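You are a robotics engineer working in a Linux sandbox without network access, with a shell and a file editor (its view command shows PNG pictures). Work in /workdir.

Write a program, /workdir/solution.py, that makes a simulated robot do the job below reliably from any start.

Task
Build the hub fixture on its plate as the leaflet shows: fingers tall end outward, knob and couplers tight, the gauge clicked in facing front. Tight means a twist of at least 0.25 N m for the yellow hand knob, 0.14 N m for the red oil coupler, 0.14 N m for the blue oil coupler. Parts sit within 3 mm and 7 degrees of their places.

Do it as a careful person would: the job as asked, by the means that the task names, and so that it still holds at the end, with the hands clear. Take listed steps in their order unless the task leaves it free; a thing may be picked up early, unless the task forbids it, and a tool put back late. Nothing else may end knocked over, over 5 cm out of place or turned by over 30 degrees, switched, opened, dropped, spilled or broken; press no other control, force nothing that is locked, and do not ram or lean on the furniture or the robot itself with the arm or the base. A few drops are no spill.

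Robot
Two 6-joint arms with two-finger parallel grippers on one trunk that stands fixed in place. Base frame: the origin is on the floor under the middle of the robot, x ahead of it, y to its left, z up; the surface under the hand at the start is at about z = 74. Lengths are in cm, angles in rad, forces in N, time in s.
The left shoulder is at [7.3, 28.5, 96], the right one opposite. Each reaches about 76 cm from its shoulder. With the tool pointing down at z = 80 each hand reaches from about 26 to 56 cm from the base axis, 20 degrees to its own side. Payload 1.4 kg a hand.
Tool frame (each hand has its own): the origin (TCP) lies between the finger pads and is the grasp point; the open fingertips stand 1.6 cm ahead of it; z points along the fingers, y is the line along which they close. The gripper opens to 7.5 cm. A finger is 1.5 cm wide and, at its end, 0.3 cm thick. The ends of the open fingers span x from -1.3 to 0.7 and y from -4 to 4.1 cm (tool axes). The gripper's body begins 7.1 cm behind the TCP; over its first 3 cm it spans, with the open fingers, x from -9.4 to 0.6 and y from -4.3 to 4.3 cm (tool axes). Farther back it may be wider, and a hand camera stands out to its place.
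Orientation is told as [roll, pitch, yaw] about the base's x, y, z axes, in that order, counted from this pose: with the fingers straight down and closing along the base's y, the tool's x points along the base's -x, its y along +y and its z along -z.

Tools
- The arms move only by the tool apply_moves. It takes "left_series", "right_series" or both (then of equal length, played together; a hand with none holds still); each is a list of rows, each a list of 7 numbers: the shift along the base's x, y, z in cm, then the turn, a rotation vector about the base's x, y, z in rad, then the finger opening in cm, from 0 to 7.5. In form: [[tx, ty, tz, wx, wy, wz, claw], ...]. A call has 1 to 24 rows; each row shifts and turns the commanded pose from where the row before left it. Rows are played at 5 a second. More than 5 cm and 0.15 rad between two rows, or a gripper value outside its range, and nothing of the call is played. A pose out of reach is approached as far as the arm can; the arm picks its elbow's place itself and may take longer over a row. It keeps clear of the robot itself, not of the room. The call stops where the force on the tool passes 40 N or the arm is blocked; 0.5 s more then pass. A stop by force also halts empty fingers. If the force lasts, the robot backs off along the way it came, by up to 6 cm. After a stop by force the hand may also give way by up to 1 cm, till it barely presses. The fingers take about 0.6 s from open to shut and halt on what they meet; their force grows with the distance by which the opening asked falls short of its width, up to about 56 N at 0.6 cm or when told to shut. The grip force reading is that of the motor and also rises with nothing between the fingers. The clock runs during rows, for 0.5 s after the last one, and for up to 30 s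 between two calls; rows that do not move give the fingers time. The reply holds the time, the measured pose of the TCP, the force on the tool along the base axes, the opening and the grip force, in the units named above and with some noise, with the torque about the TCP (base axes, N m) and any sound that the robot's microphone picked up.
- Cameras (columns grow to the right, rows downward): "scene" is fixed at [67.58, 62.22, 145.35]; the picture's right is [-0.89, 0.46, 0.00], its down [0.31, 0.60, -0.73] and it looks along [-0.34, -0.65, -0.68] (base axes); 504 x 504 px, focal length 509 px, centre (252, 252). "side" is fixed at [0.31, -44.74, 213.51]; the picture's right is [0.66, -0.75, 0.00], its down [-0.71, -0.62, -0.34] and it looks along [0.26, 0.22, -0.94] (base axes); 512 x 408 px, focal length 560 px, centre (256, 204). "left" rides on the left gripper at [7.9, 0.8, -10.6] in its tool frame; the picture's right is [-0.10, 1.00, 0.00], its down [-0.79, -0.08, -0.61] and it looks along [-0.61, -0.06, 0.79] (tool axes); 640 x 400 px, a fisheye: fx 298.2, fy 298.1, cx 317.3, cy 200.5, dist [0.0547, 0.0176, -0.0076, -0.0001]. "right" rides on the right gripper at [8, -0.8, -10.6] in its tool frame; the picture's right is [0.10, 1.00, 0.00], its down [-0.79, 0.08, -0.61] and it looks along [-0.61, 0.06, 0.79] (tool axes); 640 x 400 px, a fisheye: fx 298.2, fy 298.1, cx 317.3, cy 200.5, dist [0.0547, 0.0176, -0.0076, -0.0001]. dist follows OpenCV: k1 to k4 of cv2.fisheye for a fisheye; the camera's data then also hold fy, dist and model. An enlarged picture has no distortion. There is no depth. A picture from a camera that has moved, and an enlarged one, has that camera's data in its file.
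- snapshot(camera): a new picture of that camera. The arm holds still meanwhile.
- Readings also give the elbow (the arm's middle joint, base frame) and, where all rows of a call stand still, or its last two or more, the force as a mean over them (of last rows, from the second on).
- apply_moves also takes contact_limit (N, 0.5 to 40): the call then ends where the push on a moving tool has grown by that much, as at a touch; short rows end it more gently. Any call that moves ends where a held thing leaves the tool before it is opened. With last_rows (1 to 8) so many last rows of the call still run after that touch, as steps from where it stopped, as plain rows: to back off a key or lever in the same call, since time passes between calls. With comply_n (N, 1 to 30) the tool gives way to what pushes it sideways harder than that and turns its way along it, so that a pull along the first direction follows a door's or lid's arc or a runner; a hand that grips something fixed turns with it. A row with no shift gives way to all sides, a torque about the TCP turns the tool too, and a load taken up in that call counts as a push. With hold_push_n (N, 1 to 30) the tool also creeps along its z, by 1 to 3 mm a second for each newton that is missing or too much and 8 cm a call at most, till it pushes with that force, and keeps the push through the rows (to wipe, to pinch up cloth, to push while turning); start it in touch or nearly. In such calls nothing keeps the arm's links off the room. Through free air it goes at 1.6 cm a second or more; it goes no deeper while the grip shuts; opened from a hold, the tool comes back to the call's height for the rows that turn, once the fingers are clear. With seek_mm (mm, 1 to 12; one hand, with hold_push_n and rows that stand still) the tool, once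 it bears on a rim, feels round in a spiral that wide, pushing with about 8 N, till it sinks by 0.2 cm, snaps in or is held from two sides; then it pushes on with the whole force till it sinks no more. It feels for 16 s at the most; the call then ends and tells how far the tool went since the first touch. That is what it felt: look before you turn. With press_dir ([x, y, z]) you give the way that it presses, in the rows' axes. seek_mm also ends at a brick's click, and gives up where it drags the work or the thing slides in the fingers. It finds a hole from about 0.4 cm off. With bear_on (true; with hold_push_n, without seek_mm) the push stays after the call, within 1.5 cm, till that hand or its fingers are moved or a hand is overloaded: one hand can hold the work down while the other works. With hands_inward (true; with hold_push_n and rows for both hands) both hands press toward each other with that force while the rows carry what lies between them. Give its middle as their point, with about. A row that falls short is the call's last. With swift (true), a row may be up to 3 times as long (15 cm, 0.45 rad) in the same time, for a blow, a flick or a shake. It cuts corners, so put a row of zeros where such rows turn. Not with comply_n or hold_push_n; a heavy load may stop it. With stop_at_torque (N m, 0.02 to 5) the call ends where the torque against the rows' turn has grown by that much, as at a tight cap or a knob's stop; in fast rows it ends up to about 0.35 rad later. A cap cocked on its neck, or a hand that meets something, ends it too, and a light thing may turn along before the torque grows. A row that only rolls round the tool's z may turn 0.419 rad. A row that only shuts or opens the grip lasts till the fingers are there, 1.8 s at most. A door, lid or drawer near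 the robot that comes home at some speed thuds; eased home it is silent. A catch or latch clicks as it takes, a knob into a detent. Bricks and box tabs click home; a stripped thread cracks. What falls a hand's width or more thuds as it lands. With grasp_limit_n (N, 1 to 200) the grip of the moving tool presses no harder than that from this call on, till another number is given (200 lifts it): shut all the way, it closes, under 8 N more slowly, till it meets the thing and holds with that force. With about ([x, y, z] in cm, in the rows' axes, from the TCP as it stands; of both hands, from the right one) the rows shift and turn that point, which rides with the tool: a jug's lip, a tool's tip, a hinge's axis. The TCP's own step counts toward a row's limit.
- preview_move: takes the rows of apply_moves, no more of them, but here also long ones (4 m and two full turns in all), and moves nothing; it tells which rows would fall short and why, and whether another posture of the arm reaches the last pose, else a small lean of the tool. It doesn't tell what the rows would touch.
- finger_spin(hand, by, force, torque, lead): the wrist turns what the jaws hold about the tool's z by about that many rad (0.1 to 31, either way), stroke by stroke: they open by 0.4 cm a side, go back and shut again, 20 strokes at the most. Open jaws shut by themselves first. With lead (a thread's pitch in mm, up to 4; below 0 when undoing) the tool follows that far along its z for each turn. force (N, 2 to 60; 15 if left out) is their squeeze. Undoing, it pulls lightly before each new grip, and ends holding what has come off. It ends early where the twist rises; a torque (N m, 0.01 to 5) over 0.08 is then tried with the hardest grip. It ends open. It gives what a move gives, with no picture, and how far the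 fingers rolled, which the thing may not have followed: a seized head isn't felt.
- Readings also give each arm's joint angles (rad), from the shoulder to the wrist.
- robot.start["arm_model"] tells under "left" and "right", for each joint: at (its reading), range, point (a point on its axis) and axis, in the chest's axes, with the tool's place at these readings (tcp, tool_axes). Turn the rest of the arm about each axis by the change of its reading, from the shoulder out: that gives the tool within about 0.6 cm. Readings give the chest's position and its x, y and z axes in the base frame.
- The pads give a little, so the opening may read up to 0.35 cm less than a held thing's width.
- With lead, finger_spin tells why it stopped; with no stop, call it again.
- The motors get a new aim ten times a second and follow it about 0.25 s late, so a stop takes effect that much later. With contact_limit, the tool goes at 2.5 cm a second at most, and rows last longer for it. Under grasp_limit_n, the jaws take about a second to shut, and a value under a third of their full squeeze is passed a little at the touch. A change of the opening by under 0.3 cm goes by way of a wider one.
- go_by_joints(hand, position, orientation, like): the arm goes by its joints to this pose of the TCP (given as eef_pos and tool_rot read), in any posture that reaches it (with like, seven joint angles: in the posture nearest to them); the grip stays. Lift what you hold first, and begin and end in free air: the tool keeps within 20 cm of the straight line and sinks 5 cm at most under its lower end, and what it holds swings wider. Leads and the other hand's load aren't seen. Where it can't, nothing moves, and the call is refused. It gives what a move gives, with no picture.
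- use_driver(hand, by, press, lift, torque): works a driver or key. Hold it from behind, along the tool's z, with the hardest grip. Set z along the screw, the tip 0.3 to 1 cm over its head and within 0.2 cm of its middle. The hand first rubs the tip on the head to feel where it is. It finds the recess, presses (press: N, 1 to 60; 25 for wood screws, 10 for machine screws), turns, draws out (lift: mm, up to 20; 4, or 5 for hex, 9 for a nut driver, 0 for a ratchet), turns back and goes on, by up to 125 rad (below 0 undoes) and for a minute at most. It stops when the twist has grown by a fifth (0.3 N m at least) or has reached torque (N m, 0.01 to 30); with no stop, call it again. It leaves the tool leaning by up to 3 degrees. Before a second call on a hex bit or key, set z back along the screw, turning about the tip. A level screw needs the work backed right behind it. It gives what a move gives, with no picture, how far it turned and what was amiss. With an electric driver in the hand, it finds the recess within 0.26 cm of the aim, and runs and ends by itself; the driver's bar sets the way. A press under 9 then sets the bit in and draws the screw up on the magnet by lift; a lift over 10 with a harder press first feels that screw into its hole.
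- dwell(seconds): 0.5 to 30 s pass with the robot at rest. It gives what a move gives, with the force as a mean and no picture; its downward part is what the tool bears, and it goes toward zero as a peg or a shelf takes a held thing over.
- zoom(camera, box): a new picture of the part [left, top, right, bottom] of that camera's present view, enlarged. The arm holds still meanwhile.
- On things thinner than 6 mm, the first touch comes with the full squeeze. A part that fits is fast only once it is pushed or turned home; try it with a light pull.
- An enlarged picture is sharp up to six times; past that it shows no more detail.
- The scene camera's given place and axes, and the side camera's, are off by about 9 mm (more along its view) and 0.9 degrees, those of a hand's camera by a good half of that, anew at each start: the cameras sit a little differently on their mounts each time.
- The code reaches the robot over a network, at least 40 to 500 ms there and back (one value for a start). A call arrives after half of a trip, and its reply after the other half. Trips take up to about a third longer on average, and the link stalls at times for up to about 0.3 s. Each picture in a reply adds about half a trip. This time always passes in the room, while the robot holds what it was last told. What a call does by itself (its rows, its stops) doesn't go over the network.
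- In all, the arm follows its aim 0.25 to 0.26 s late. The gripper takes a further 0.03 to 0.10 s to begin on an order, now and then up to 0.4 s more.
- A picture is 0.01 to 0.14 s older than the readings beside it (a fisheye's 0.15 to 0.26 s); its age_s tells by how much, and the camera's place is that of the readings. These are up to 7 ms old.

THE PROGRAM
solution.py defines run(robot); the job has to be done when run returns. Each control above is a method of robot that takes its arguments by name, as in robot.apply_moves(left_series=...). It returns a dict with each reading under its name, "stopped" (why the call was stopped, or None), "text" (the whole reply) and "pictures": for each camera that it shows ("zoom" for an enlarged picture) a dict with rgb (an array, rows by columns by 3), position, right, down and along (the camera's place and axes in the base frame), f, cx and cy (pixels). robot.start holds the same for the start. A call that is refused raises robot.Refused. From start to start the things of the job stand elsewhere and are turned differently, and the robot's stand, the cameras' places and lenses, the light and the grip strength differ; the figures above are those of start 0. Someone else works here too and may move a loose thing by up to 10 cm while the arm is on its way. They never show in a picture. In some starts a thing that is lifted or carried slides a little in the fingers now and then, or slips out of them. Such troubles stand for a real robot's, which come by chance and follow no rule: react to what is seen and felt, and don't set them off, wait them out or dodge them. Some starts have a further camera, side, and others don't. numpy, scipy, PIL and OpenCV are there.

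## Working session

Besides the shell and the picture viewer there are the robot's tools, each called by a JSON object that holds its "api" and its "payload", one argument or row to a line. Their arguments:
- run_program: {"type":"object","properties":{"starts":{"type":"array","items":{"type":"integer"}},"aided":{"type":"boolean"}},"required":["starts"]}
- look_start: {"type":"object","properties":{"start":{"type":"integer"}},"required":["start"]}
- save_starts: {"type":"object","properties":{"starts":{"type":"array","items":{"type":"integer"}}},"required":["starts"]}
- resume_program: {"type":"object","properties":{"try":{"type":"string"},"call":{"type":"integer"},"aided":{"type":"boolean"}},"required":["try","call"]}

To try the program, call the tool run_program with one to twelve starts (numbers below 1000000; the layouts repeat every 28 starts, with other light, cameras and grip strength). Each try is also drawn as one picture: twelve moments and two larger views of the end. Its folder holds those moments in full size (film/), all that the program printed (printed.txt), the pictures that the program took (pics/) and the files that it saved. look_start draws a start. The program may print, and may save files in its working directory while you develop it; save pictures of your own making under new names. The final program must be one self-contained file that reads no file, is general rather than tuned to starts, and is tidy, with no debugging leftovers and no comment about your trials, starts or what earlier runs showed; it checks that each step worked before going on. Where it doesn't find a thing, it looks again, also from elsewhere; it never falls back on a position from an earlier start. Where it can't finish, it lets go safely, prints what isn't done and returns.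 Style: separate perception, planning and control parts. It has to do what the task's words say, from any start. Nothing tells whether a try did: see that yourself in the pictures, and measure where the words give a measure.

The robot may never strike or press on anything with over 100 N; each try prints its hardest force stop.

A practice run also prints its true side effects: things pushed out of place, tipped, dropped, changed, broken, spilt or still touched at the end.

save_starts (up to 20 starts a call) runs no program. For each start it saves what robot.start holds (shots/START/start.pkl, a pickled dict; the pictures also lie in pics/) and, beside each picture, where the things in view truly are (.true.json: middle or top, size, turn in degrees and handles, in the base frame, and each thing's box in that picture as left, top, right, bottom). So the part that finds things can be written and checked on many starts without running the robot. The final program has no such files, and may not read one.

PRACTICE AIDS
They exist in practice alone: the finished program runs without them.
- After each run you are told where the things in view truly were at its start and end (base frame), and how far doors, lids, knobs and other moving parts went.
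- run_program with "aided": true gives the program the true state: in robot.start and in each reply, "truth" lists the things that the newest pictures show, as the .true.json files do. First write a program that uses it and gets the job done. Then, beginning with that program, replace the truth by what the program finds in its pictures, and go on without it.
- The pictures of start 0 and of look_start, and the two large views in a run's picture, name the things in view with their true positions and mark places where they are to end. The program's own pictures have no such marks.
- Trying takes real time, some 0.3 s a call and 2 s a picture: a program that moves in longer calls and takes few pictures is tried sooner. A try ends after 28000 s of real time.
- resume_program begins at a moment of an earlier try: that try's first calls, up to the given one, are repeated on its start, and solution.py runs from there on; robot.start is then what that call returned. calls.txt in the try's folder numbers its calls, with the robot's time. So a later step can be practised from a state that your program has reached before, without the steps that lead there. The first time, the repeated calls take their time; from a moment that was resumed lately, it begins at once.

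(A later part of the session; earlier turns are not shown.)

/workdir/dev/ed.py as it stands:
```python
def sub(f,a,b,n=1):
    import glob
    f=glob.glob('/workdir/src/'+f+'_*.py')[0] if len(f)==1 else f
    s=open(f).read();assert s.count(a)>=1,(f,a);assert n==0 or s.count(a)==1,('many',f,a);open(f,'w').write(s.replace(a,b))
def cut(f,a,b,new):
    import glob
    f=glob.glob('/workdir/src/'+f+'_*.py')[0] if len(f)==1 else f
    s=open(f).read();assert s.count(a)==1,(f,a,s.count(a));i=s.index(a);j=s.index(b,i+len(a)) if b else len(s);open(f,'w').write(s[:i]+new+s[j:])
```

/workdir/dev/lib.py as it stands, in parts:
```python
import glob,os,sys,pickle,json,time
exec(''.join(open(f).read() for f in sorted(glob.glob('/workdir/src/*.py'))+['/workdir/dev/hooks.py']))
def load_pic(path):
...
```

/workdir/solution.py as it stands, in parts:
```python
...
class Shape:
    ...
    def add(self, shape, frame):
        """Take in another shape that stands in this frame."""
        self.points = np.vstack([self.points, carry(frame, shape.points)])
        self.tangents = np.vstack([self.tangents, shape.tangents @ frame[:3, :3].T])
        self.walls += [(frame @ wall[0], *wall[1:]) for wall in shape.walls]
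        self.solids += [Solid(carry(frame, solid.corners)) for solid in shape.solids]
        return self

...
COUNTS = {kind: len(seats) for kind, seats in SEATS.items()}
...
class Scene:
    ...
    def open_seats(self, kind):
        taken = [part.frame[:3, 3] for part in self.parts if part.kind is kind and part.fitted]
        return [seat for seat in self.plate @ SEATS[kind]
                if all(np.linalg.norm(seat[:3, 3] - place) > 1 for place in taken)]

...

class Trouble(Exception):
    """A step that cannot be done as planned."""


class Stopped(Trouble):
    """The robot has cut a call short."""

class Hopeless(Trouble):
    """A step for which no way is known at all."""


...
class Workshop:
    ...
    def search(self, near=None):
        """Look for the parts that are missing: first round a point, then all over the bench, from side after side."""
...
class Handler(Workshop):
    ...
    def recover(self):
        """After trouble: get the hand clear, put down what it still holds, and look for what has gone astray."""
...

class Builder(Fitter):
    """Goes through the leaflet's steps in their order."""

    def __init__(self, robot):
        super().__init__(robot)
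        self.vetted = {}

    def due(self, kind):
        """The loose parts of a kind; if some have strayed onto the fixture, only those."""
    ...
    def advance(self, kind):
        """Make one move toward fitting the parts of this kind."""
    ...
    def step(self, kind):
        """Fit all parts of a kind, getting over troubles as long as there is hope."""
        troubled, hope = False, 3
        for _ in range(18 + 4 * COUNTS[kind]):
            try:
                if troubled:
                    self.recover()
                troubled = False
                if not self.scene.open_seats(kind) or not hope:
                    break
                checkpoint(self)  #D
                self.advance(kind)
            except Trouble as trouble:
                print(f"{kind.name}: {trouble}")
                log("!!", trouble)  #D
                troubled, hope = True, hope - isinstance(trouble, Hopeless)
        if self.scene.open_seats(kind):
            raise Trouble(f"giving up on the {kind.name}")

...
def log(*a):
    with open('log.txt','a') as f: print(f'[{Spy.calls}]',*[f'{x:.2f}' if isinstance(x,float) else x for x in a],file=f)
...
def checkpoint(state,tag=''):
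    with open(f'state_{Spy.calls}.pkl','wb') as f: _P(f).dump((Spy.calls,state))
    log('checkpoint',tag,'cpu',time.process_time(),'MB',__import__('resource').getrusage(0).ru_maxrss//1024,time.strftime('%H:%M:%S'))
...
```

```bash
cd /workdir && cat src/l_handling.py
```

```text
class Load:
    """A part in a hand.

    Known in the tool frame are its pose as last seen (held) and as it was taken, and the ray on which it was found.
    Known in the room are where it came from, and its place in the fixture as planned (goal) and as last seen (seat).
    """

    def __init__(self, part, hold, held, ray):
        self.part, self.kind, self.arm, self.planned = part, part.kind, hold.arm, hold.grip
        self.width, self.held, self.taken, self.ray = part.kind.widths[hold.grip.across], held, held, ray
        self.source, self.goal, self.seat = hold.frame, None, None

    @property
    def grip(self):
        return self.planned._replace(tool=inverse(self.held))

    @property
    def frame(self):
        return self.arm.tool @ self.held

    def tool_for(self, frame, height=0.0):
        return shifted(frame, height * UP) @ inverse(self.held)

    @property
    def offset(self):
        return (self.frame - self.seat)[:3, 3]

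    @property
    def height(self):
        return self.offset[2]

    @property
    def gripped(self):
        return -0.45 < self.arm.gap - self.width < 0.2


class Handler(Workshop):
    """Taking parts up and putting them down."""

    def __init__(self, robot):
        super().__init__(robot)
        self.load, self.last_seen, self.dragged = None, None, []

    def forget(self, part):
        self.last_seen = part.middle
        self.scene.parts.remove(part)

    def adopt(self, part, match):
        """Take over how a loose part has been found to rest; one that is gone is forgotten."""
        if not credible(match):
            self.forget(part)
            raise Trouble(f"the {part.kind.name} is not where it was")
        part.move(match.frame)
        part.confirmed = True

    def reconsider(self, arm, part):
        self.adopt(part, self.examine(arm, part.kind, part.frame, [part]))

    def confirm(self, arm, part):
        """Settle from close above where a loose part is, and from the sides too if it does not rest as it did."""
        self.go_above(arm, part.middle, [part])
        view = arm.look(part.middle, max(12, 3.6 * part.kind.radius))
        match = match_anew(view, self.scene, part, rematch(view, self.scene, part))
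        note(view, "confirm", [(part.kind.shape, match.seen)], match.score, match.support)  #D
        log("confirm", part.kind.name, match.score, match.kind and twist_of(inverse(part.frame) @ match.frame))  #D
        if match.score > 0.2 and not (credible(match) and rests_alike(match, part)):
            match = self.examine(arm, part.kind, match.frame if credible(match) else part.frame, [part])
        self.adopt(part, match)

    def refind(self, arm, part):
        """Look closely at a loose part and take over where it and its neighbours are now; gives its pose as seen."""
        scene, kind = self.scene, part.kind
        view = arm.look(part.middle, max(13, 2.8 * kind.radius))
        match = rematch(view, scene, part)
        match = match if part.confirmed else match_anew(view, scene, part, match)
        note(view, "refind", [(kind.shape, match.seen)], match.score, match.support)  #D
        if not (credible(match) and rests_alike(match, part)):
            hidden = shown_share(view, kind, part.frame, scene.screens(view, part.middle, [part])) < 0.6
            return part.frame if part.confirmed and (hidden or match.score > 0.3) else None
        log("refind", kind.name, match.score, (match.seen - part.frame)[:3, 3], yaw_of(inverse(part.frame) @ match.frame))  #D
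        part.move(match.frame)
        for other in scene.parts:
            if (other is not part and not other.fitted and view.inside(view.project(other.middle), 20)
                    and np.linalg.norm(other.middle - part.middle) < 4 + kind.radius):
                beside = rematch(view, scene, other)
                log("  neighbour", other.kind.name, beside.score, beside.kind and (beside.frame - other.frame)[:3, 3])  #D
                other.move(beside.frame if beside.score > SURE + 0.1 else other.frame)
        return match.seen

    def take(self, hold):
        """Grip a part. Gives False, with the hand still empty, if the part's place calls for a new plan."""
        arm, site, tool = hold.arm, hold.site, hold.frame @ hold.grip.tool
        part, kind, squared, way = site.part, site.kind, inverse(site.frame) @ hold.frame, site.way(tool)
        arm.opening = hold.opening
        self.travel(arm, arm.linkage.joints(shifted(tool, site.rise * way)))
        seen = self.refind(arm, part)
        tool = part.frame @ squared @ hold.grip.tool
        shift, swing = np.linalg.norm(twist_of(inverse(site.frame) @ part.frame).reshape(2, 3), axis=1)
        if seen is None or shift > 1.3 and not part.confirmed:
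            part.blocked += [tool] if part.confirmed else []
            self.confirm(arm, part)
            return False
        part.confirmed = False
        if (shift > 1.3 or swing > 0.15 or arm.linkage.margin(arm.linkage.joints(tool)) < 0.02
                or site.room(arm.linkage, tool, hold.opening) < -site.leeway - 0.05):
            return False
        tool = seen @ squared @ hold.grip.tool
        ray = unit(carry(seen, kind.middle) - arm.linkage.camera(arm.joints)[:3, 3])
        self.reach_round(arm, part, tool, way)
        arm.grip(0, kind.force)
        log("gripped", kind.name, arm.gap, arm.reply[arm.side + "_finger_force"])  #D
        held = inverse(arm.tool) @ seen @ squared
        held[1, 3] = inverse(hold.grip.tool)[1, 3]
        load = Load(part, hold, held, ray @ arm.tool[:3, :3])
        if not load.gripped:
            arm.grip(hold.opening, kind.force)
            part.blocked.append(tool)
            raise Trouble(f"the {kind.name} is not between the pads")
        self.load, arm.point, arm.lift = load, carry(held, kind.middle), kind.weight
        return True

    def lift_off(self, site):
        """Raise the load from the site where it was gripped."""
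        arm = self.load.arm
        way = site.way(arm.tool)
        raised = shifted(arm.tool, site.rise * way)
        arm.glide(shifted(arm.tool, 1.5 * way), raised, step=1.5)
        if (raised - arm.tool)[2, 3] > 0.5 * site.rise:
            raise Trouble(f"the {site.kind.name} does not come free")
        self.sight_load()

    @staticmethod
    def reach_round(arm, part, tool, way):
        """Lower the open fingers round a part; they may stop short on what it rests on, if they are well below its top."""
        depth = part.high[2] - carry(tool, PAD)[:, 2].min()
        clear = max(1.0, depth + 0.5)
        arm.glide(shifted(tool, clear * way))
        arm.descend(tool, clear, step=0.6, way=way)
        for tries_left in (3, 2, 1, 0):
            miss = carry(arm.tool, TIP) - carry(tool, TIP)
            log("  at grasp", miss, turn_vector(arm.tool[:3, :3] @ tool[:3, :3].T) / DEG)  #D
            if not (tries_left and 0.2 < np.abs(miss).max() < 1.0) or tries_left < 3 and miss[2] > 0.4:
                break
            arm.follow([arm.linkage.joints(tool)])
        if np.linalg.norm(miss[:2]) > 0.38 or not -0.35 < miss[2] < np.clip(depth - 0.4, 0.45, 0.85):
            part.blocked.append(tool)
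            raise Trouble(f"the fingers do not get round the {part.kind.name}")

    def draw_out(self, part):
        """Press on a part with the shut fingertips and draw it toward open ground; gives whether there is a way to."""
        drag = plan_drag(self.arms, self.scene, part, self.dragged)
        if not drag:
            return False
        arm = drag.arm
        log("== drag", part.kind.name, arm.side, part.middle, drag.way, math.acos(-drag.tool[2, 2]) / DEG)  #D
        self.dragged += [part.middle, part.middle + drag.way]
        self.travel(arm, arm.linkage.joints(shifted(drag.tool, HOVER * UP)))
        arm.grip(0, 15)
        try:
            arm.descend(drag.tool, 1.5, -0.2, free=False)
            log("  on top", (arm.tool - drag.tool)[:3, 3])  #D
            arm.point, arm.lift = TIP, -2.0
            arm.glide(*(shifted(drag.tool, share * drag.way - 0.2 * UP) for share in (0, 1)), step=0.4, free=False)
            log("  drawn", (arm.tool - drag.tool)[:3, 3], arm.reply[arm.side + "_ft_force"])  #D
        finally:
            arm.lift = 0.0
            part.move(shifted(part.frame, 0.75 * drag.way))
            arm.rise(HOVER)
            arm.grip(OPEN / 2)
        self.reconsider(arm, part)
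        return True

    def sight_load(self, view=None):
        """See how the load sits in the hand."""
        load = self.load
        view = view or load.arm.look(carry(load.frame, load.kind.middle), max(8, 2.8 * load.kind.radius))
        tool = view.linkage.tool(view.joints)
        fit = fit_held(view, load.kind, load.taken, load.ray, self.scene.screens(view, carry(tool, TIP), [load.part]))
        unscreened = len(seen_edges(view, load.kind.shape, inverse(view.frame) @ fit.frame)[0])
        note(view, "held", [(load.kind.shape, fit.frame)], fit.support, fit.count)  #D
        log("held", fit.support, fit.count, unscreened, (fit.frame - tool @ load.taken)[:3, 3], turn_vector((inverse(tool) @ fit.frame)[:3, :3] @ load.taken[:3, :3].T) / DEG, load.arm.gap)  #D
        in_sight = fit.count >= max(25, 0.55 * unscreened)
        if in_sight and fit.support > 0.45:
            load.held = inverse(tool) @ fit.frame
            if np.linalg.norm((load.held - load.taken)[:3, 3]) > 0.15:
                load.taken = load.held
        load.part.move(tool @ load.held)
        if not load.gripped or in_sight and fit.support < 0.3:
            raise Trouble(f"the {load.kind.name} is not in the hand as it should be")

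    def bring(self, frame, height):
        """Carry the load to this height above a pose."""
        load, linkage = self.load, self.load.arm.linkage
        if (min(linkage.margin(linkage.joints(load.tool_for(frame, rise))) for rise in (0, height)) < 0
                or posture_room(self.scene, linkage, linkage.joints(load.tool_for(frame)), load.width,
                                skip=[load.part], enough=0) < -0.3):
            raise Trouble(f"the {load.kind.name} cannot be put there as it is held")
        self.travel(load.arm, linkage.joints(load.tool_for(frame, height + 1.2)),
                    carry(load.held, load.kind.skin), [load.part])
        load.arm.descend(load.tool_for(frame, height), 1.2)
        load.part.move(load.frame)

    def release(self, opening, rise):
        """Stop pushing, let go and rise clear."""
        load, arm = self.load, self.load.arm
        arm.lift = 0.0
        arm.follow([arm.joints], free=False)
        load.part.move(load.frame)
        arm.grip(opening, load.kind.force)
        self.load = None
        arm.rise(rise)

    def set_down(self, hold):
        """Let the load settle on the table from this pose."""
        load, frame = self.load, hold.frame
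        self.bring(frame, 1.5)
        self.sight_load()
        load.arm.descend(load.tool_for(frame), 1.5, -0.5, free=False)
        log("set down", (load.frame - frame)[:3, 3], load.arm.reply[load.arm.side + "_ft_force"])  #D
        self.release(hold.opening, HOVER)
        load.part.move(load.kind.settled(load.part.frame, TABLE_Z))
        load.part.landings.append(load.part.middle)
        if load.part.failed or not (stands(load.source) and lean_of(frame) < 3 * DEG):
            self.reconsider(load.arm, load.part)

    def put_aside(self):
        """Put the load on a free spot of the table, as upright as can be."""
        load, best = self.load, None
        for site in landings(self.scene, load.part, load.arm, load.grip.across):
            best = site.hold(load.arm, load.grip, best.cost if best else np.inf) or best
        if not best:
            raise Trouble(f"there is no place to put the {load.kind.name} down")
        self.set_down(best)

    def abandon(self):
        """Give up a load that is gone or hangs in an unknown way: let go of what is left low over the table."""
        load, arm = self.load, self.load.arm
        self.load, arm.lift = None, 0.0
        load.part.move(load.frame)
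        self.forget(load.part)
        try:
            for spot in handy_spots(self.scene, load.part, [arm], arm.tool[:3, 3], int(arm.gap > EMPTY and not arm.opening)):
                heading = math.atan2(*(spot - arm.linkage.shoulder)[1::-1])
                low = pad_on(spot + 0.6 * load.kind.height * UP, heading, 15 * DEG)
                self.last_seen = spot
                self.travel(arm, arm.linkage.joints(shifted(low, HOVER * UP)))
                arm.glide(low, step=1.0, free=False)
        finally:
            arm.grip(min(OPEN, load.width + 1.0))

    def pull_free(self):
        """Raise the load clear of the fixture; gives whether it comes along. One that is held fast is let go."""
        load, arm = self.load, self.load.arm
        arm.lift = load.kind.weight
        arm.grip(0, load.kind.force)
        with contextlib.suppress(Stopped):
            if arm.gap < EMPTY or arm.rise(self.clearance(load)) and self.scene.spitted(load.frame) < 1.5:
                return load.gripped
        arm.follow([arm.joints], free=False)
        arm.grip(min(OPEN, load.width + 1.0))
        return False

    def recover(self):
        """After trouble: get the hand clear, put down what it still holds, and look for what has gone astray."""
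        try:
            if self.load and self.pull_free():
                self.sight_load()
                self.put_aside()
        except Trouble as trouble:
            print(trouble)
            log("!! while putting aside:", trouble)  #D
        if self.load:
            self.abandon()
        if self.busy:
            self.busy.rise(max(2.0, TABLE_Z + 14 - self.busy.tool[2, 3]))
        near, self.last_seen = self.last_seen, None
        if near is not None:
            self.search(near)

    def clearance(self, load):
        """How far the load must rise to come free of the fixture."""
        return max(2.5, self.scene.spitted(load.frame))
```

```bash
cd /workdir && cat src/m_screwing.py
```

```text
class Wrench:
    """Turns a part in the hand about its upright axis, stroke by stroke."""

    STEP, PULL = 7.5 * DEG, 1.4

    def __init__(self, scene, load):
        self.load, self.arm, self.tool = load, load.arm, load.tool_for(load.seat)
        self.opening, self.needed = min(OPEN, load.width + 1.7), TIGHT[load.kind]
        self.height, self.angle, self.idle = load.height, 0.0, [0.06]
        back, forth = (self._reach(scene, sign) for sign in (1, -1))
        steps = min(20, back + forth)
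        steps -= steps % 6 if load.kind.period and steps >= 6 else 0
        self.last = -self.STEP * round(steps * forth / max(1, back + forth))
        self.first = self.last + self.STEP * steps
        log("span", self.first / DEG, self.last / DEG)  #D

    def _joints(self, angle, height):
        return self.arm.linkage.joints(shifted(turned(self.tool, about_z(angle), self.load.seat[:3, 3]), height * UP))

    def _reach(self, scene, sign):
        """For how many steps the open hand can swing this way."""
        linkage = self.arm.linkage
        straightest = min(linkage.straightest, self._joints(0, self.height)[2] - 0.15)
        for steps, height in itertools.product(range(1, 21), (self.height, -0.2)):
            joints, pulled = (self._joints(sign * steps * self.STEP, height + up) for up in (0, self.PULL))
            if (min(linkage.margin(joints) - 0.06, linkage.margin(pulled), joints[2] - straightest) < 0
                    or posture_room(scene, linkage, joints, self.opening, skip=[self.load.part], enough=0.1) < 0):
                return steps - 1
        return 20

    def swing(self, angle, push=0.0, free=False, **options):
        angles = np.linspace(self.angle, angle, 1 + max(1, round(abs(angle - self.angle) / self.STEP)))[1:]
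        try:
            self.arm.follow([self._joints(each, self.height - push) for each in angles], free=free, **options)
        finally:
            self.angle = yaw_of(self.arm.tool @ inverse(self.tool))

    def holds(self, angle):
        """Try the thread with a light pull at this angle; gives whether it holds."""
        self.height = min(self.height, self.load.height)
        self.swing(angle, -self.PULL)
        held = self.load.height - self.height < 0.65
        log("catch", self.height, self.load.height - self.height, self.arm.reply[self.arm.side + "_ft_force"])  #D
        self.swing(*((angle, 0.0) if held else (0.0, -self.PULL)))
        return held

    def catch(self):
        """Start the thread; gives whether it holds."""
        self.swing(min(self.first, self.last + 75 * DEG), 0.6)
        self.swing(self.last, 0.7)
        return self.holds(self.last)

    def regrip(self):
        self.arm.lift = 0.0
        self.arm.grip(self.opening)
        self.swing(self.first, free=True)
        self.arm.grip(0)
        if not self.load.gripped:
            raise Trouble(f"the pads do not find the {self.load.kind.name}")

    @property
    def twist(self):
        """The torque that the part bears, less what the joints' friction adds to the reading."""
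        return self.arm.torque - np.median(self.idle)

    def stroke(self):
        """Turn as far as the hand can; gives whether the part has begun to resist."""
        start, resists = self.angle, False
        try:
            self.swing(self.last, 0.3, stop_at_torque=self.needed + 0.1)
            resists = self.twist > self.needed
            self.idle += [] if resists else [self.arm.torque]
        except Stopped:
            resists = True
        self.height = max(0.0, self.height - PITCH * (start - self.angle) / FULL)
        log("stroke", self.angle / DEG, self.height, self.load.offset, self.arm.torque, self.arm.gap)  #D
        return resists

    def tighten(self):
        """Go on in small steps until the twist is well over what is needed or the pads slip; gives the twist."""
        twists = []
        if self.angle < self.last + 20 * DEG:
            self.regrip()
        for aim in np.arange(self.angle - 4 * DEG, self.last, -4 * DEG)[:10]:
            self.swing(aim)
            twists.append(self.twist)
            if len(twists) > 1 and min(twists[-2:]) > 1.4 * self.needed + 0.08:
                break
            if len(twists) > 3 and max(twists[-2:]) < 0.6 * self.needed:
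                break
        log("tighten", np.array(twists), np.median(self.idle))  #D
        return max(map(min, twists, twists[1:]), default=0.0)

    def run_home(self):
        """Screw the part down and tighten it; gives the twist that it has borne."""
        for _ in range(math.ceil(FULL * (self.height / PITCH + 4) / max(self.first - self.last, self.STEP))):
            self.regrip()
            twist = self.tighten() if self.stroke() else 0.0
            if twist > 1.25 * self.needed + 0.04:
                return twist
        raise Trouble(f"the {self.load.kind.name} does not come tight")


class Fitter(Handler):
    """Putting parts into their seats and seeing that they sit."""

    def sight_fixture(self, view, point):
        """The small motion that takes the fixture, near a point, to where this picture shows it."""
        frame, spread = pose(point), np.array([0.2, 0.2, 0.15, 0.004, 0.004, 0.005])
        shape, others = self.scene.assembly(frame)
        fit = fit_shape(view, shape, frame, spread, reaches_for(view, point, 0.6), others)
        if fit.support < 0.55:
            guess = slide_shape(view, shape, frame, 1.0, others, level=False)[0]
            second = fit_shape(view, shape, guess, 2 * spread, reaches_for(view, point, 0.3), others, prior=frame)
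            log("  base again", fit.support, second.support)  #D
            fit = second if second.support > fit.support + 0.04 else fit
        note(view, "base", [(shape, fit.frame)], fit.support, fit.count, others=others)  #D
        log("base", fit.support, fit.count, twist_of(inverse(frame) @ fit.frame))  #D
        return fit.frame @ inverse(frame) if fit.support > 0.4 else np.eye(4)

    def sight_hang(self, view):
        """See how the load sits in the hand over its seat, and that it still hangs well enough to go in."""
        self.sight_load(view)
        if lean_of(inverse(self.load.goal) @ self.load.frame) > 13 * DEG:
            raise Trouble(f"the {self.load.kind.name} has swung in the hand")

    def line_up(self, hold):
        """Bring the load over its seat, and see from there how it is held and where the seat is."""
        load, rim = self.load, RIMS[self.load.kind][0]
        self.bring(hold.frame, rim + 1.3)
        view = load.arm.look(carry(hold.frame, (0, 0, rim + 1.0)), max(13, 3.5 * load.kind.radius))
        load.goal = pose(hold.site.frame[:3, 3], hold.frame[:3, :3])
        self.sight_hang(view)
        load.seat = self.sight_fixture(view, carry(load.goal, (0, 0, rim))) @ load.goal

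    def sight_touch(self, rim):
        """Look again while the load rests on a rim, where both are equally far from the camera."""
        load, point = self.load, carry(self.load.goal, (0, 0, rim))
        view = load.arm.look(point + 0.8 * UP, max(11, 3.5 * load.kind.radius))
        seat, others = self.sight_fixture(view, point) @ load.goal, self.scene.screens(view, point, [load.part])
        fit = fit_resting(view, load.kind, load.frame, seat[2, 3] + load.kind.skin[:, 2].min() + rim, others)
        note(view, "touch", [(load.kind.shape, fit.frame)], fit.support, fit.count, others=others)  #D
        log("  touch", fit.support, fit.count, "off", (fit.frame - seat)[:2, 3], twist_of(inverse(seat) @ fit.frame)[3:] / DEG, "read", load.offset, "held moves", (fit.frame - load.frame)[:3, 3], "seat moves", (seat - load.seat)[:3, 3])  #D
        load.seat = seat
        if fit.support > 0.6 and fit.count > 12:
            load.held = inverse(load.arm.tool) @ fit.frame
        elif fit.count > 40 and load.kind is not BODY:
            self.sight_hang(view)

    def stir(self, aim, radius, spin, push):
        """Rub the load round over a pose, pushing it straight down on whatever it rests on with so many newtons."""
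        load, arm, shares = self.load, self.load.arm, np.linspace(0, 1, 17)[1:]
        tools = [load.tool_for(aim @ upright(size * radius * math.cos(angle), size * radius * math.sin(angle), 0,
                                             size * spin * math.sin(1.5 * angle)), load.height)
                 for size, angle in zip(np.minimum(1, 1.3 * np.sin(math.pi * shares)), 2 * FULL * shares)]
        tools += [load.tool_for(aim, load.height - deeper) for deeper in (0.25, 0.5)]
        arm.lift = load.kind.weight - push
        try:
            arm.follow([arm.linkage.joints(tool) for tool in tools], free=False)
        finally:
            arm.lift = load.kind.weight
        log("  stir", push, radius, load.offset, twist_of(inverse(aim) @ load.frame)[3:] / DEG, arm.reply[arm.side + "_ft_force"])  #D

    def enter(self, rim, attempts, depth=0.42):
        """Come down on a rim this high above the seat, farther out with each attempt; gives whether the load passes."""
        load, arm, bias = self.load, self.load.arm, np.zeros(3)
        if load.height > rim + 2:
            arm.glide(load.tool_for(load.seat, rim + 0.7), step=0.8, free=False)
        for attempt in attempts:
            angle, radius = 2.4 * attempt, 0.06 * math.sqrt(max(0, attempt - 1))
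            aim = shifted(load.seat, (radius * math.cos(angle), radius * math.sin(angle), 0))
            arm.descend(load.tool_for(shifted(aim, bias)), rim + 1.0, rim + 0.25, free=False)
            hover = (load.frame - aim)[:3, 3]  #D
            arm.glide(load.tool_for(shifted(aim, bias), rim - 0.8), step=0.4, free=False)
            log("  dab", rim, "hover", hover, "end", (load.frame - aim)[:3, 3], "bias", bias[:2], twist_of(inverse(aim) @ load.frame)[3:] / DEG, arm.reply[arm.side + "_ft_force"])  #D
            if load.height > rim + 0.6:
                return False
            bias -= 0.5 * (load.frame - aim)[:3, 3] * (1, 1, 0)
            if load.height > rim - depth:
                self.stir(aim, 0.3 + 0.1 * (attempt % 4), 2.5 * DEG * (load.kind.period > 1), 1.8)
            if load.height < rim - depth:
                return True
            if load.kind not in TIGHT:
                self.sight_touch(rim)
        return False

    def bottom_out(self):
        """Push the load down lightly, wiggling it if it sticks; gives whether it has reached the seat."""
        load = self.load
        load.arm.glide(load.tool_for(load.seat, -0.7), step=0.4, free=False)
        for push in (2, 3.5, 5):
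            if load.height > 0.3 and np.linalg.norm(load.offset[:2]) < 0.65:
                self.stir(load.seat, 0.3, 1.5 * DEG, push)
        log("after", twist_of(inverse(load.seat) @ load.frame), load.arm.reply[load.arm.side + "_ft_force"])  #D
        return load.height < 0.45

    def click_in(self):
        """Press the load home until it is heard to latch, and try it with a light pull."""
        load, arm = self.load, self.load.arm
        for push in (6, 8.5, 11, 14):
            with contextlib.suppress(Stopped):
                self.stir(load.seat, 0.0 if arm.sounds else 0.15, 0.0, push)
            if arm.sounds:
                break
        home = load.height
        for arm.lift in (0.0, load.kind.weight + 4):
            arm.glide(load.tool_for(load.seat), free=False)
        log("click", push, arm.sounds, home, load.height, arm.reply[arm.side + "_ft_force"])  #D
        arm.lift = load.kind.weight
        return load.height < home + 0.03 * push + 0.5

    def insert(self, hold):
        """Lower the load into its seat and let go of it.

        The spring is let go a little higher, since fingertips that open in the body's recess would wedge there.
        """
        load = self.load
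        for round_ in range(3):
            self.line_up(hold)
            load.arm.sounds = 0
            if (all(self.enter(rim, range(4 * round_, 4 * round_ + 4)) for rim in RIMS[load.kind])
                    and self.bottom_out() and (load.kind is not GAUGE or self.click_in())):
                if load.kind is SPRING:
                    load.arm.glide(load.tool_for(load.seat, BOSS_HEIGHT - RECESS_FLOOR), step=0.4, free=False)
                    log("  raised", load.offset)  #D
                self.release(hold.opening, hold.site.rise)
                return self.check(load.arm, load.part, hold.site.frame)
            load.arm.rise(self.clearance(load))
        raise Trouble(f"the {load.kind.name} does not go in")

    def screw_in(self, hold):
        """Start the load on its thread and screw it down."""
        load, arm = self.load, self.load.arm
        for round_ in range(4):
            self.line_up(hold)
            for attempt in range(3 * round_, 3 * round_ + 3):
                self.enter(RIMS[load.kind][0], [attempt], 0.26)
                arm.glide(load.tool_for(load.seat), step=0.4, free=False)
                wrench = Wrench(self.scene, load)
                if wrench.catch():
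                    return self.screw_down(wrench, hold.site.frame)
            arm.rise(self.clearance(load))
        raise Trouble(f"the thread of the {load.kind.name} does not catch")

    def screw_on(self):
        """Go on with a load that has been gripped on its own thread; gives whether it is such a one."""
        load, seat = self.load, self.scene.seat_below(self.load.kind, self.load.frame)
        if load.kind not in TIGHT or seat is None or not stands(load.frame):
            return False
        load.seat = upright(*load.frame[:2, 3], seat[2, 3], yaw_of(load.frame))
        wrench = Wrench(self.scene, load)
        if not wrench.holds(0.0):
            return False
        self.screw_down(wrench, seat)
        return True

    def screw_down(self, wrench, seat):
        """Run the load home, tighten it and let go of it."""
        load = self.load
        print(f"{load.kind.name} tightened to {wrench.run_home():.2f} N m")
        load.arm.grip(wrench.opening)
        self.load = None
        load.arm.rise(HOVER)
        self.check(load.arm, load.part, seat)

    def seen_at(self, arm, part):
        """How a part that should be in its seat appears from where the arm stands: how surely, and its offset."""
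        kind, others = part.kind, self.scene.outlines([part, self.scene.fixed["stand"]])
        view = arm.look(part.middle, max(12, 3 * kind.radius))
        seat = self.sight_fixture(view, part.middle) @ part.frame
        spins, spread = (np.arange(0, kind.period, 15 * DEG), 0.15) if kind is KNOB else ([0], 0.02)
        fit = max((fit_shape(view, kind.shape, seat @ upright(0, 0, 0, spin), level_stiffness(seat, 0.04, 0.3, 0.02, spread),
                             reaches_for(view, part.middle, 0.6), others) for spin in spins), key=lambda fit: fit.support)
        shown = min(1.0, shown_share(view, kind, seat, others) / 0.75) * (fit.count > 20)
        if fit.support < 0.62 and shown > 0.7 and not self.scene.spitted(seat):
            cocked = fit_cocked(view, kind, seat, others)
            log("  cocked", fit.support, cocked.support, twist_of(inverse(seat) @ cocked.frame))  #D
            fit = cocked if cocked.support > fit.support + 0.1 else fit
        note(view, "seated", [(kind.shape, fit.frame)], fit.support, fit.count, float(shown), others=others)  #D
        log("seated", kind.name, fit.support, fit.count, twist_of(inverse(seat) @ fit.frame), float(shown))  #D
        return shown * fit.support, inverse(seat) @ fit.frame

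    def check(self, arm, part, seat):
        """Make sure that a part sits in its seat, from other sides too if in doubt; else it is loose or lost again."""
        scene, kind, best = self.scene, part.kind, (0.0, None)
        fast, top = kind in FASTENED, carry(seat, (0, 0, kind.height))
        part.fitted, skip = False, [part] + [scene.fixed["plate"]] * bool(scene.spitted(seat))
        part.move(seat)
        for swing in (None, 30 * DEG, -45 * DEG, 90 * DEG):
            if swing is not None and not self.visit(arm, plan_view(scene, arm.linkage, top, 20, 55 * DEG, swing, skip=skip)):
                continue
            surety, offset = self.seen_at(arm, part)
            if surety > 0.55 and np.linalg.norm(offset[:3, 3]) < 0.23 + 0.15 * fast and lean_of(offset) < 4 * DEG:
                part.fitted = True
                return
            best = max(best, (surety, offset), key=lambda entry: entry[0])
        if fast:
            part.fitted = True
            return print(f"the {kind.name} holds, but the pictures do not show it fully home")
        if best[0] > 0.55:
            part.move(seat @ best[1])
        if best[0] < 0.8:
            self.reconsider(arm, part)
        raise Trouble(f"the {kind.name} does not sit in its place")

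    def abandon(self):
        """Give up the load; one that was lost right over its seat may well be on it or have slid into it."""
        load, part = self.load, self.load.part
        seat = self.scene.seat_below(load.kind, load.frame)
        super().abandon()
        if seat is None:
            return
        load.arm.rise(self.clearance(load))
        part.move(shifted(seat, 0.5 * RIMS[load.kind][0] * UP))
        self.scene.parts.append(part)
        with contextlib.suppress(Trouble):
            if load.kind in FASTENED:
                self.reconsider(load.arm, part)
            else:
                self.check(load.arm, part, seat)

    def review(self, kind):
        """Check all fitted parts of a kind once more, from above."""
        self.go_above(self.busy, carry(self.scene.plate, (0, 0, STUD_HEIGHT / 2)), self.scene.parts)
        for part in [part for part in self.scene.parts if part.kind is kind]:
            self.check(self.busy, part, part.frame)
```

```bash
cd /workdir && sed -n 1,60p src/a_geometry.py && grep -n "#D" src/[a-h]*.py && grep -n "#" src/*.py | grep -v "#D" | head -60
```

```text
import collections
import contextlib
import functools
import itertools
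import math

import cv2
import numpy as np
from scipy import ndimage
from scipy.spatial import ConvexHull
from scipy.spatial.transform import Rotation

# =============================================================================
# Geometry (lengths in cm, angles in rad, poses as 4 x 4 matrices)
# =============================================================================

UP = np.array([0.0, 0.0, 1.0])
DEG = math.pi / 180


def pose(position=(0, 0, 0), rotation=None):
    out = np.eye(4)
    out[:3, 3] = position
    if rotation is not None:
        out[:3, :3] = rotation
    return out


def inverse(frame):
    return pose(-frame[:3, :3].T @ frame[:3, 3], frame[:3, :3].T)


def carry(frame, points):
    return np.asarray(points, float) @ frame[:3, :3].T + frame[:3, 3]


def turn(vector):
    return cv2.Rodrigues(np.asarray(vector, float).reshape(3, 1))[0]


def turn_vector(rotation):
    return Rotation.from_matrix(rotation).as_rotvec()


def about_x(angle):
    cos, sin = math.cos(angle), math.sin(angle)
    return np.array([(1, 0, 0), (0, cos, -sin), (0, sin, cos)])


def about_y(angle):
    cos, sin = math.cos(angle), math.sin(angle)
    return np.array([(cos, 0, sin), (0, 1, 0), (-sin, 0, cos)])


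def about_z(angle):
    cos, sin = math.cos(angle), math.sin(angle)
    return np.array([(cos, -sin, 0), (sin, cos, 0), (0, 0, 1)])


def upright(x, y, z, yaw=0.0):
src/f_finding.py:35:    note(view, "mount", [(finger_outline(view.gap), fit.frame)], fit.support)  #D
src/f_finding.py:180:    log("  other", match.score, other.score, lean_of(other.frame) / DEG if other.kind else 0)  #D
src/f_finding.py:249:    log("holes", [round(float(evidence(frame @ spin)), 3) for spin in spins])  #D
src/f_finding.py:326:    log("leaflet", best[0], best[1][:2, 3], yaw_of(best[1]) / DEG)  #D
src/a_geometry.py:13:# =============================================================================
src/a_geometry.py:14:# Geometry (lengths in cm, angles in rad, poses as 4 x 4 matrices)
src/a_geometry.py:15:# =============================================================================
src/b_models.py:1:# =============================================================================
src/b_models.py:2:# Models: the hand, the bench, the fixture and its parts
src/b_models.py:3:# =============================================================================
src/c_linkage.py:1:# =============================================================================
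src/c_linkage.py:2:# The arm's linkage, and what its readings leave out
src/c_linkage.py:3:# =============================================================================
src/d_edges.py:1:# =============================================================================
src/d_edges.py:2:# Perception: pictures and the fitting of shapes to their edges
src/d_edges.py:3:# =============================================================================
src/e_scene.py:1:# =============================================================================
src/e_scene.py:2:# The scene as far as it is known
src/e_scene.py:3:# =============================================================================
src/f_finding.py:1:# =============================================================================
src/f_finding.py:2:# Perception: finding the plate and the parts
src/f_finding.py:3:# =============================================================================
src/g_planning.py:1:# =============================================================================
src/g_planning.py:2:# Planning: postures, routes and viewpoints
src/g_planning.py:3:# =============================================================================
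src/h_grasps.py:1:# =============================================================================
src/h_grasps.py:2:# Planning: how to hold a part on its way
src/h_grasps.py:3:# =============================================================================
src/i_arm.py:1:# =============================================================================
src/i_arm.py:2:# Control: one arm with its gripper and camera
src/i_arm.py:3:# =============================================================================
src/k_job.py:1:# =============================================================================
src/k_job.py:2:# The job
src/k_job.py:3:# =============================================================================
```

```bash
cd /workdir && cat dev/sum.py | head -60; cat dev/ed.py
```

```text
# sum.py prefix: short digest of the logs of the runs with that prefix
import sys,glob,re,os
for run in sorted(glob.glob('/workdir/runs/'+sys.argv[1]+'*')):
    if not os.path.exists(run+'/log.txt'): continue
    L=open(run+'/log.txt').read().split('\n');out=[];seen=[]
    for l in L:
        c=l.split(']')[0][1:];r=l[len(c)+3:]
        if r.startswith('== plan'):
            m=re.match(r'== plan (\D+) ([\d.]+) (\w)\w+ .* tilt ([\d.]+) ([\d.]+) up (\S+) roll (\S+) (direct|relay).*\] (\S+)',r)
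            out.append(f" |{c} {m[1][:3]}{m[3].upper()}{float(m[4]):.0f}{'X' if float(m[5])>2 else 'h'*round(float(m[5])/.35)}{'^' if float(m[6])>.1 else ''}{'~%.0f'%float(m[7]) if float(m[7])>1 else ''}{'_' if float(m[9])>30 else ''}{'>' if m[8]=='relay' else ''}:")
        elif r.startswith('  dab'): out.append('d')
        elif r.startswith('  stir'): out.append('s')
        elif r.startswith('  touch'): out.append('t')
        elif r.startswith('confirm'): out.append('C')
        elif r.startswith('examine'): out.append('E')
        elif r.startswith('catch'): out.append('c')
        elif r.startswith('tighten'): out.append('T')
        elif r.startswith('seated'): out.append('v')
        elif r.startswith('!!'):
            t=re.sub(r'the |finger |stopped in row|\(.*?\)|;.*','',r[3:])[:28]
            if out and out[-1].endswith(t+'>'): out[-1]=out[-1].replace(' <',' <+',1)
            else: out.append(f' <{c} {t}>')
        elif r.startswith('  heard'): out.append(f' ({r[9:30]})')
        elif r.startswith('missing') and '[]' not in r and r not in seen: seen.append(r);out.append(f' <{c} {r}>')
    print(os.path.basename(run),re.sub(r'(dst?){3,}',lambda m:'ds*%d'%m[0].count('d'),''.join(out)))
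def sub(f,a,b,n=1):
    import glob
    f=glob.glob('/workdir/src/'+f+'_*.py')[0] if len(f)==1 else f
    s=open(f).read();assert s.count(a)>=1,(f,a);assert n==0 or s.count(a)==1,('many',f,a);open(f,'w').write(s.replace(a,b))
def cut(f,a,b,new):
    import glob
    f=glob.glob('/workdir/src/'+f+'_*.py')[0] if len(f)==1 else f
    s=open(f).read();assert s.count(a)==1,(f,a,s.count(a));i=s.index(a);j=s.index(b,i+len(a)) if b else len(s);open(f,'w').write(s[:i]+new+s[j:])
```

```bash
cd /workdir && cp -r src w/src_ctx17a && cat > w/e17a.py <<'EOF'
exec(open('dev/ed.py').read())
sub('i','''class Trouble(Exception):
    """A step that cannot be done as planned."""
''','''class Trouble(Exception):
    """A step that cannot be done as planned; its gravity tells how much it speaks against trying again."""

    gravity = 0
''')
sub('i','''class Hopeless(Trouble):
    """A step for which no way is known at all."""
''','''class Misfit(Trouble):
    """A part that is well in hand does not go into its seat."""

    gravity = 1


class Hopeless(Trouble):
    """A step for which no way is known at all."""

    gravity = 2
''')
sub('m','raise Trouble(f"the {load.kind.name} does not go in")','raise Misfit(f"the {load.kind.name} does not go in")')
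sub('m','raise Trouble(f"the thread of the {load.kind.name} does not catch")','raise Misfit(f"the thread of the {load.kind.name} does not catch")')
cut('n','        troubled, hope = False, 3\n','        if self.scene.open_seats(kind):\n            raise Trouble(f"giving','''        troubled, setbacks = False, collections.Counter()
        for _ in range(18 + 4 * COUNTS[kind]):
            left = len(self.scene.open_seats(kind))
            try:
                if troubled:
                    self.recover()
                troubled = False
                if not self.scene.open_seats(kind) or setbacks[left] >= PATIENCE:
                    break
                checkpoint(self)  #D
                self.advance(kind)
            except Trouble as trouble:
                print(f"{kind.name}: {trouble}")
                log("!!", trouble)  #D
                troubled = True
                setbacks[left] += trouble.gravity
''')
sub('n','class Builder(Fitter):','PATIENCE = 6\n\n\nclass Builder(Fitter):')
EOF
python w/e17a.py
cat > dev/clean.py <<'EOF'
# clean.py: build the final solution.py without debugging lines, and check it statically
import glob,ast,builtins,re,symtable,sys
text=''.join(open(f).read() for f in sorted(glob.glob('/workdir/src/*.py')))
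lines=[l for l in text.split('\n') if not l.rstrip().endswith('#D')]
text='\n'.join(lines)
text=re.sub(r'\n{4,}','\n\n\n',text)
text=re.sub(r'([^\n])\n\n(class |def |@|# =====)',r'\1\n\n\n\2',text)
text=re.sub(r'(# =+)\n\n\n(class |def |@)',r'\1\n\n\n\2',text)
out=sys.argv[1] if len(sys.argv)>1 else '/workdir/solution.py'
open(out,'w').write(text)
tree=ast.parse(text)
print(len(text.split('\n')),'lines; longest',sorted((len(l),i+1) for i,l in enumerate(text.split('\n')))[-5:], 'over 120:',sum(len(l)>120 for l in text.split('\n')))
top=symtable.symtable(text,'s','exec');defined={s.get_name() for s in top.get_symbols() if s.is_assigned() or s.is_imported() or s.is_namespace()}
used=set()
def walk(t):
    for s in t.get_symbols():
        if s.is_referenced() and (s.is_global() or t is top):
            used.add(s.get_name())
            if s.get_name() not in defined and not hasattr(builtins,s.get_name()): print('UNDEFINED',t.get_name(),s.get_name())
    if t.get_type()=='function':
        free=set()
        def frees(c):
            for k in c.get_children():
                free.update(s.get_name() for s in k.get_symbols() if s.is_free());frees(k)
        frees(t)
        for s in t.get_symbols():
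            if s.is_local() and not s.is_referenced() and s.get_name() not in free and s.get_name() not in('_','self','.0'): print('unused local',t.get_name(),t.get_lineno(),s.get_name())
    for c in t.get_children(): walk(c)
walk(top)
print('unused globals',sorted(defined-used-{'run'}))
attrs={n.attr for n in ast.walk(tree) if isinstance(n,ast.Attribute) and isinstance(n.ctx,ast.Load)}
for c in [n for n in tree.body if isinstance(n,ast.ClassDef)]:
    for m in c.body:
        if isinstance(m,ast.FunctionDef) and not m.name.startswith('__') and m.name not in attrs: print('unused method',c.name,m.name)
print('attrs only stored',sorted({n.attr for n in ast.walk(tree) if isinstance(n,ast.Attribute) and isinstance(n.ctx,ast.Store)}-attrs))
print('suspicious',[l.strip()[:80] for l in text.split('\n') if re.search(r'truth|pickle|open\(|imwrite|\blog\(|note\(|checkpoint|Spy|TODO|start \d',l)])
EOF
python dev/clean.py w/clean.py
```

```text
2876 lines; longest [(127, 2097), (128, 1801), (130, 477), (131, 906), (133, 1063)] over 120: 34
unused local box 193 z0
unused local box 193 z1
unused local lathe 197 angles
unused local hand_shape 282 gap
unused local hand_shape 282 sign
unused local genexpr 300 y
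unused local genexpr 335 y
unused local genexpr 367 y
unused local face 463 half
unused local face 463 sign
unused local limbs 585 upper
unused local limbs 585 fore
unused local limbs 585 link
unused local give 593 here
unused local calibrate 637 moved
unused local cover 732 to_camera
unused local screened 790 to_camera
unused local edge_slopes 840 normals
unused local edge_slopes 840 placed
unused local agreed 881 apart
unused local filling 889 paint
unused local filling 889 shifts
unused local filling 889 lengths
unused local things 981 skip
unused local open_seats 999 taken
unused local loose 1026 kind
unused local screens 1048 width
unused local screens 1048 line
unused local reaches_for 1126 view
unused local reaches_for 1126 point
unused local reaches_for 1126 distance
unused local fit_resting 1167 others
unused local lookalikes 1189 vivid
unused local match_tumbled 1256 skip
unused local nudged 1273 middle
unused local nudged 1273 axis
unused local fitted 1279 swing
unused local fitted 1279 off
unused local rests_at 1324 level
unused local strange_patches 1364 area
unused local pad_on 1501 x
unused local pad_on 1501 level
unused local genexpr 1696 arm
unused local plan_move 1742 bold
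unused local descend 1926 above
unused local swing 2472 push
unused local stir 2583 aim
unused local stir 2583 radius
unused local stir 2583 spin
unused local review 2746 kind
unused globals ['POCKET_MIDDLE', 'ndimage']
attrs only stored []
suspicious ['self._tone = cv2.GaussianBlur(np.log(self.rgb.astype(np.float32) + 24), (0, 0), ', 'red, green, blue = cv2.split(cv2.GaussianBlur(np.log(self.rgb.astype(np.float32)']
```

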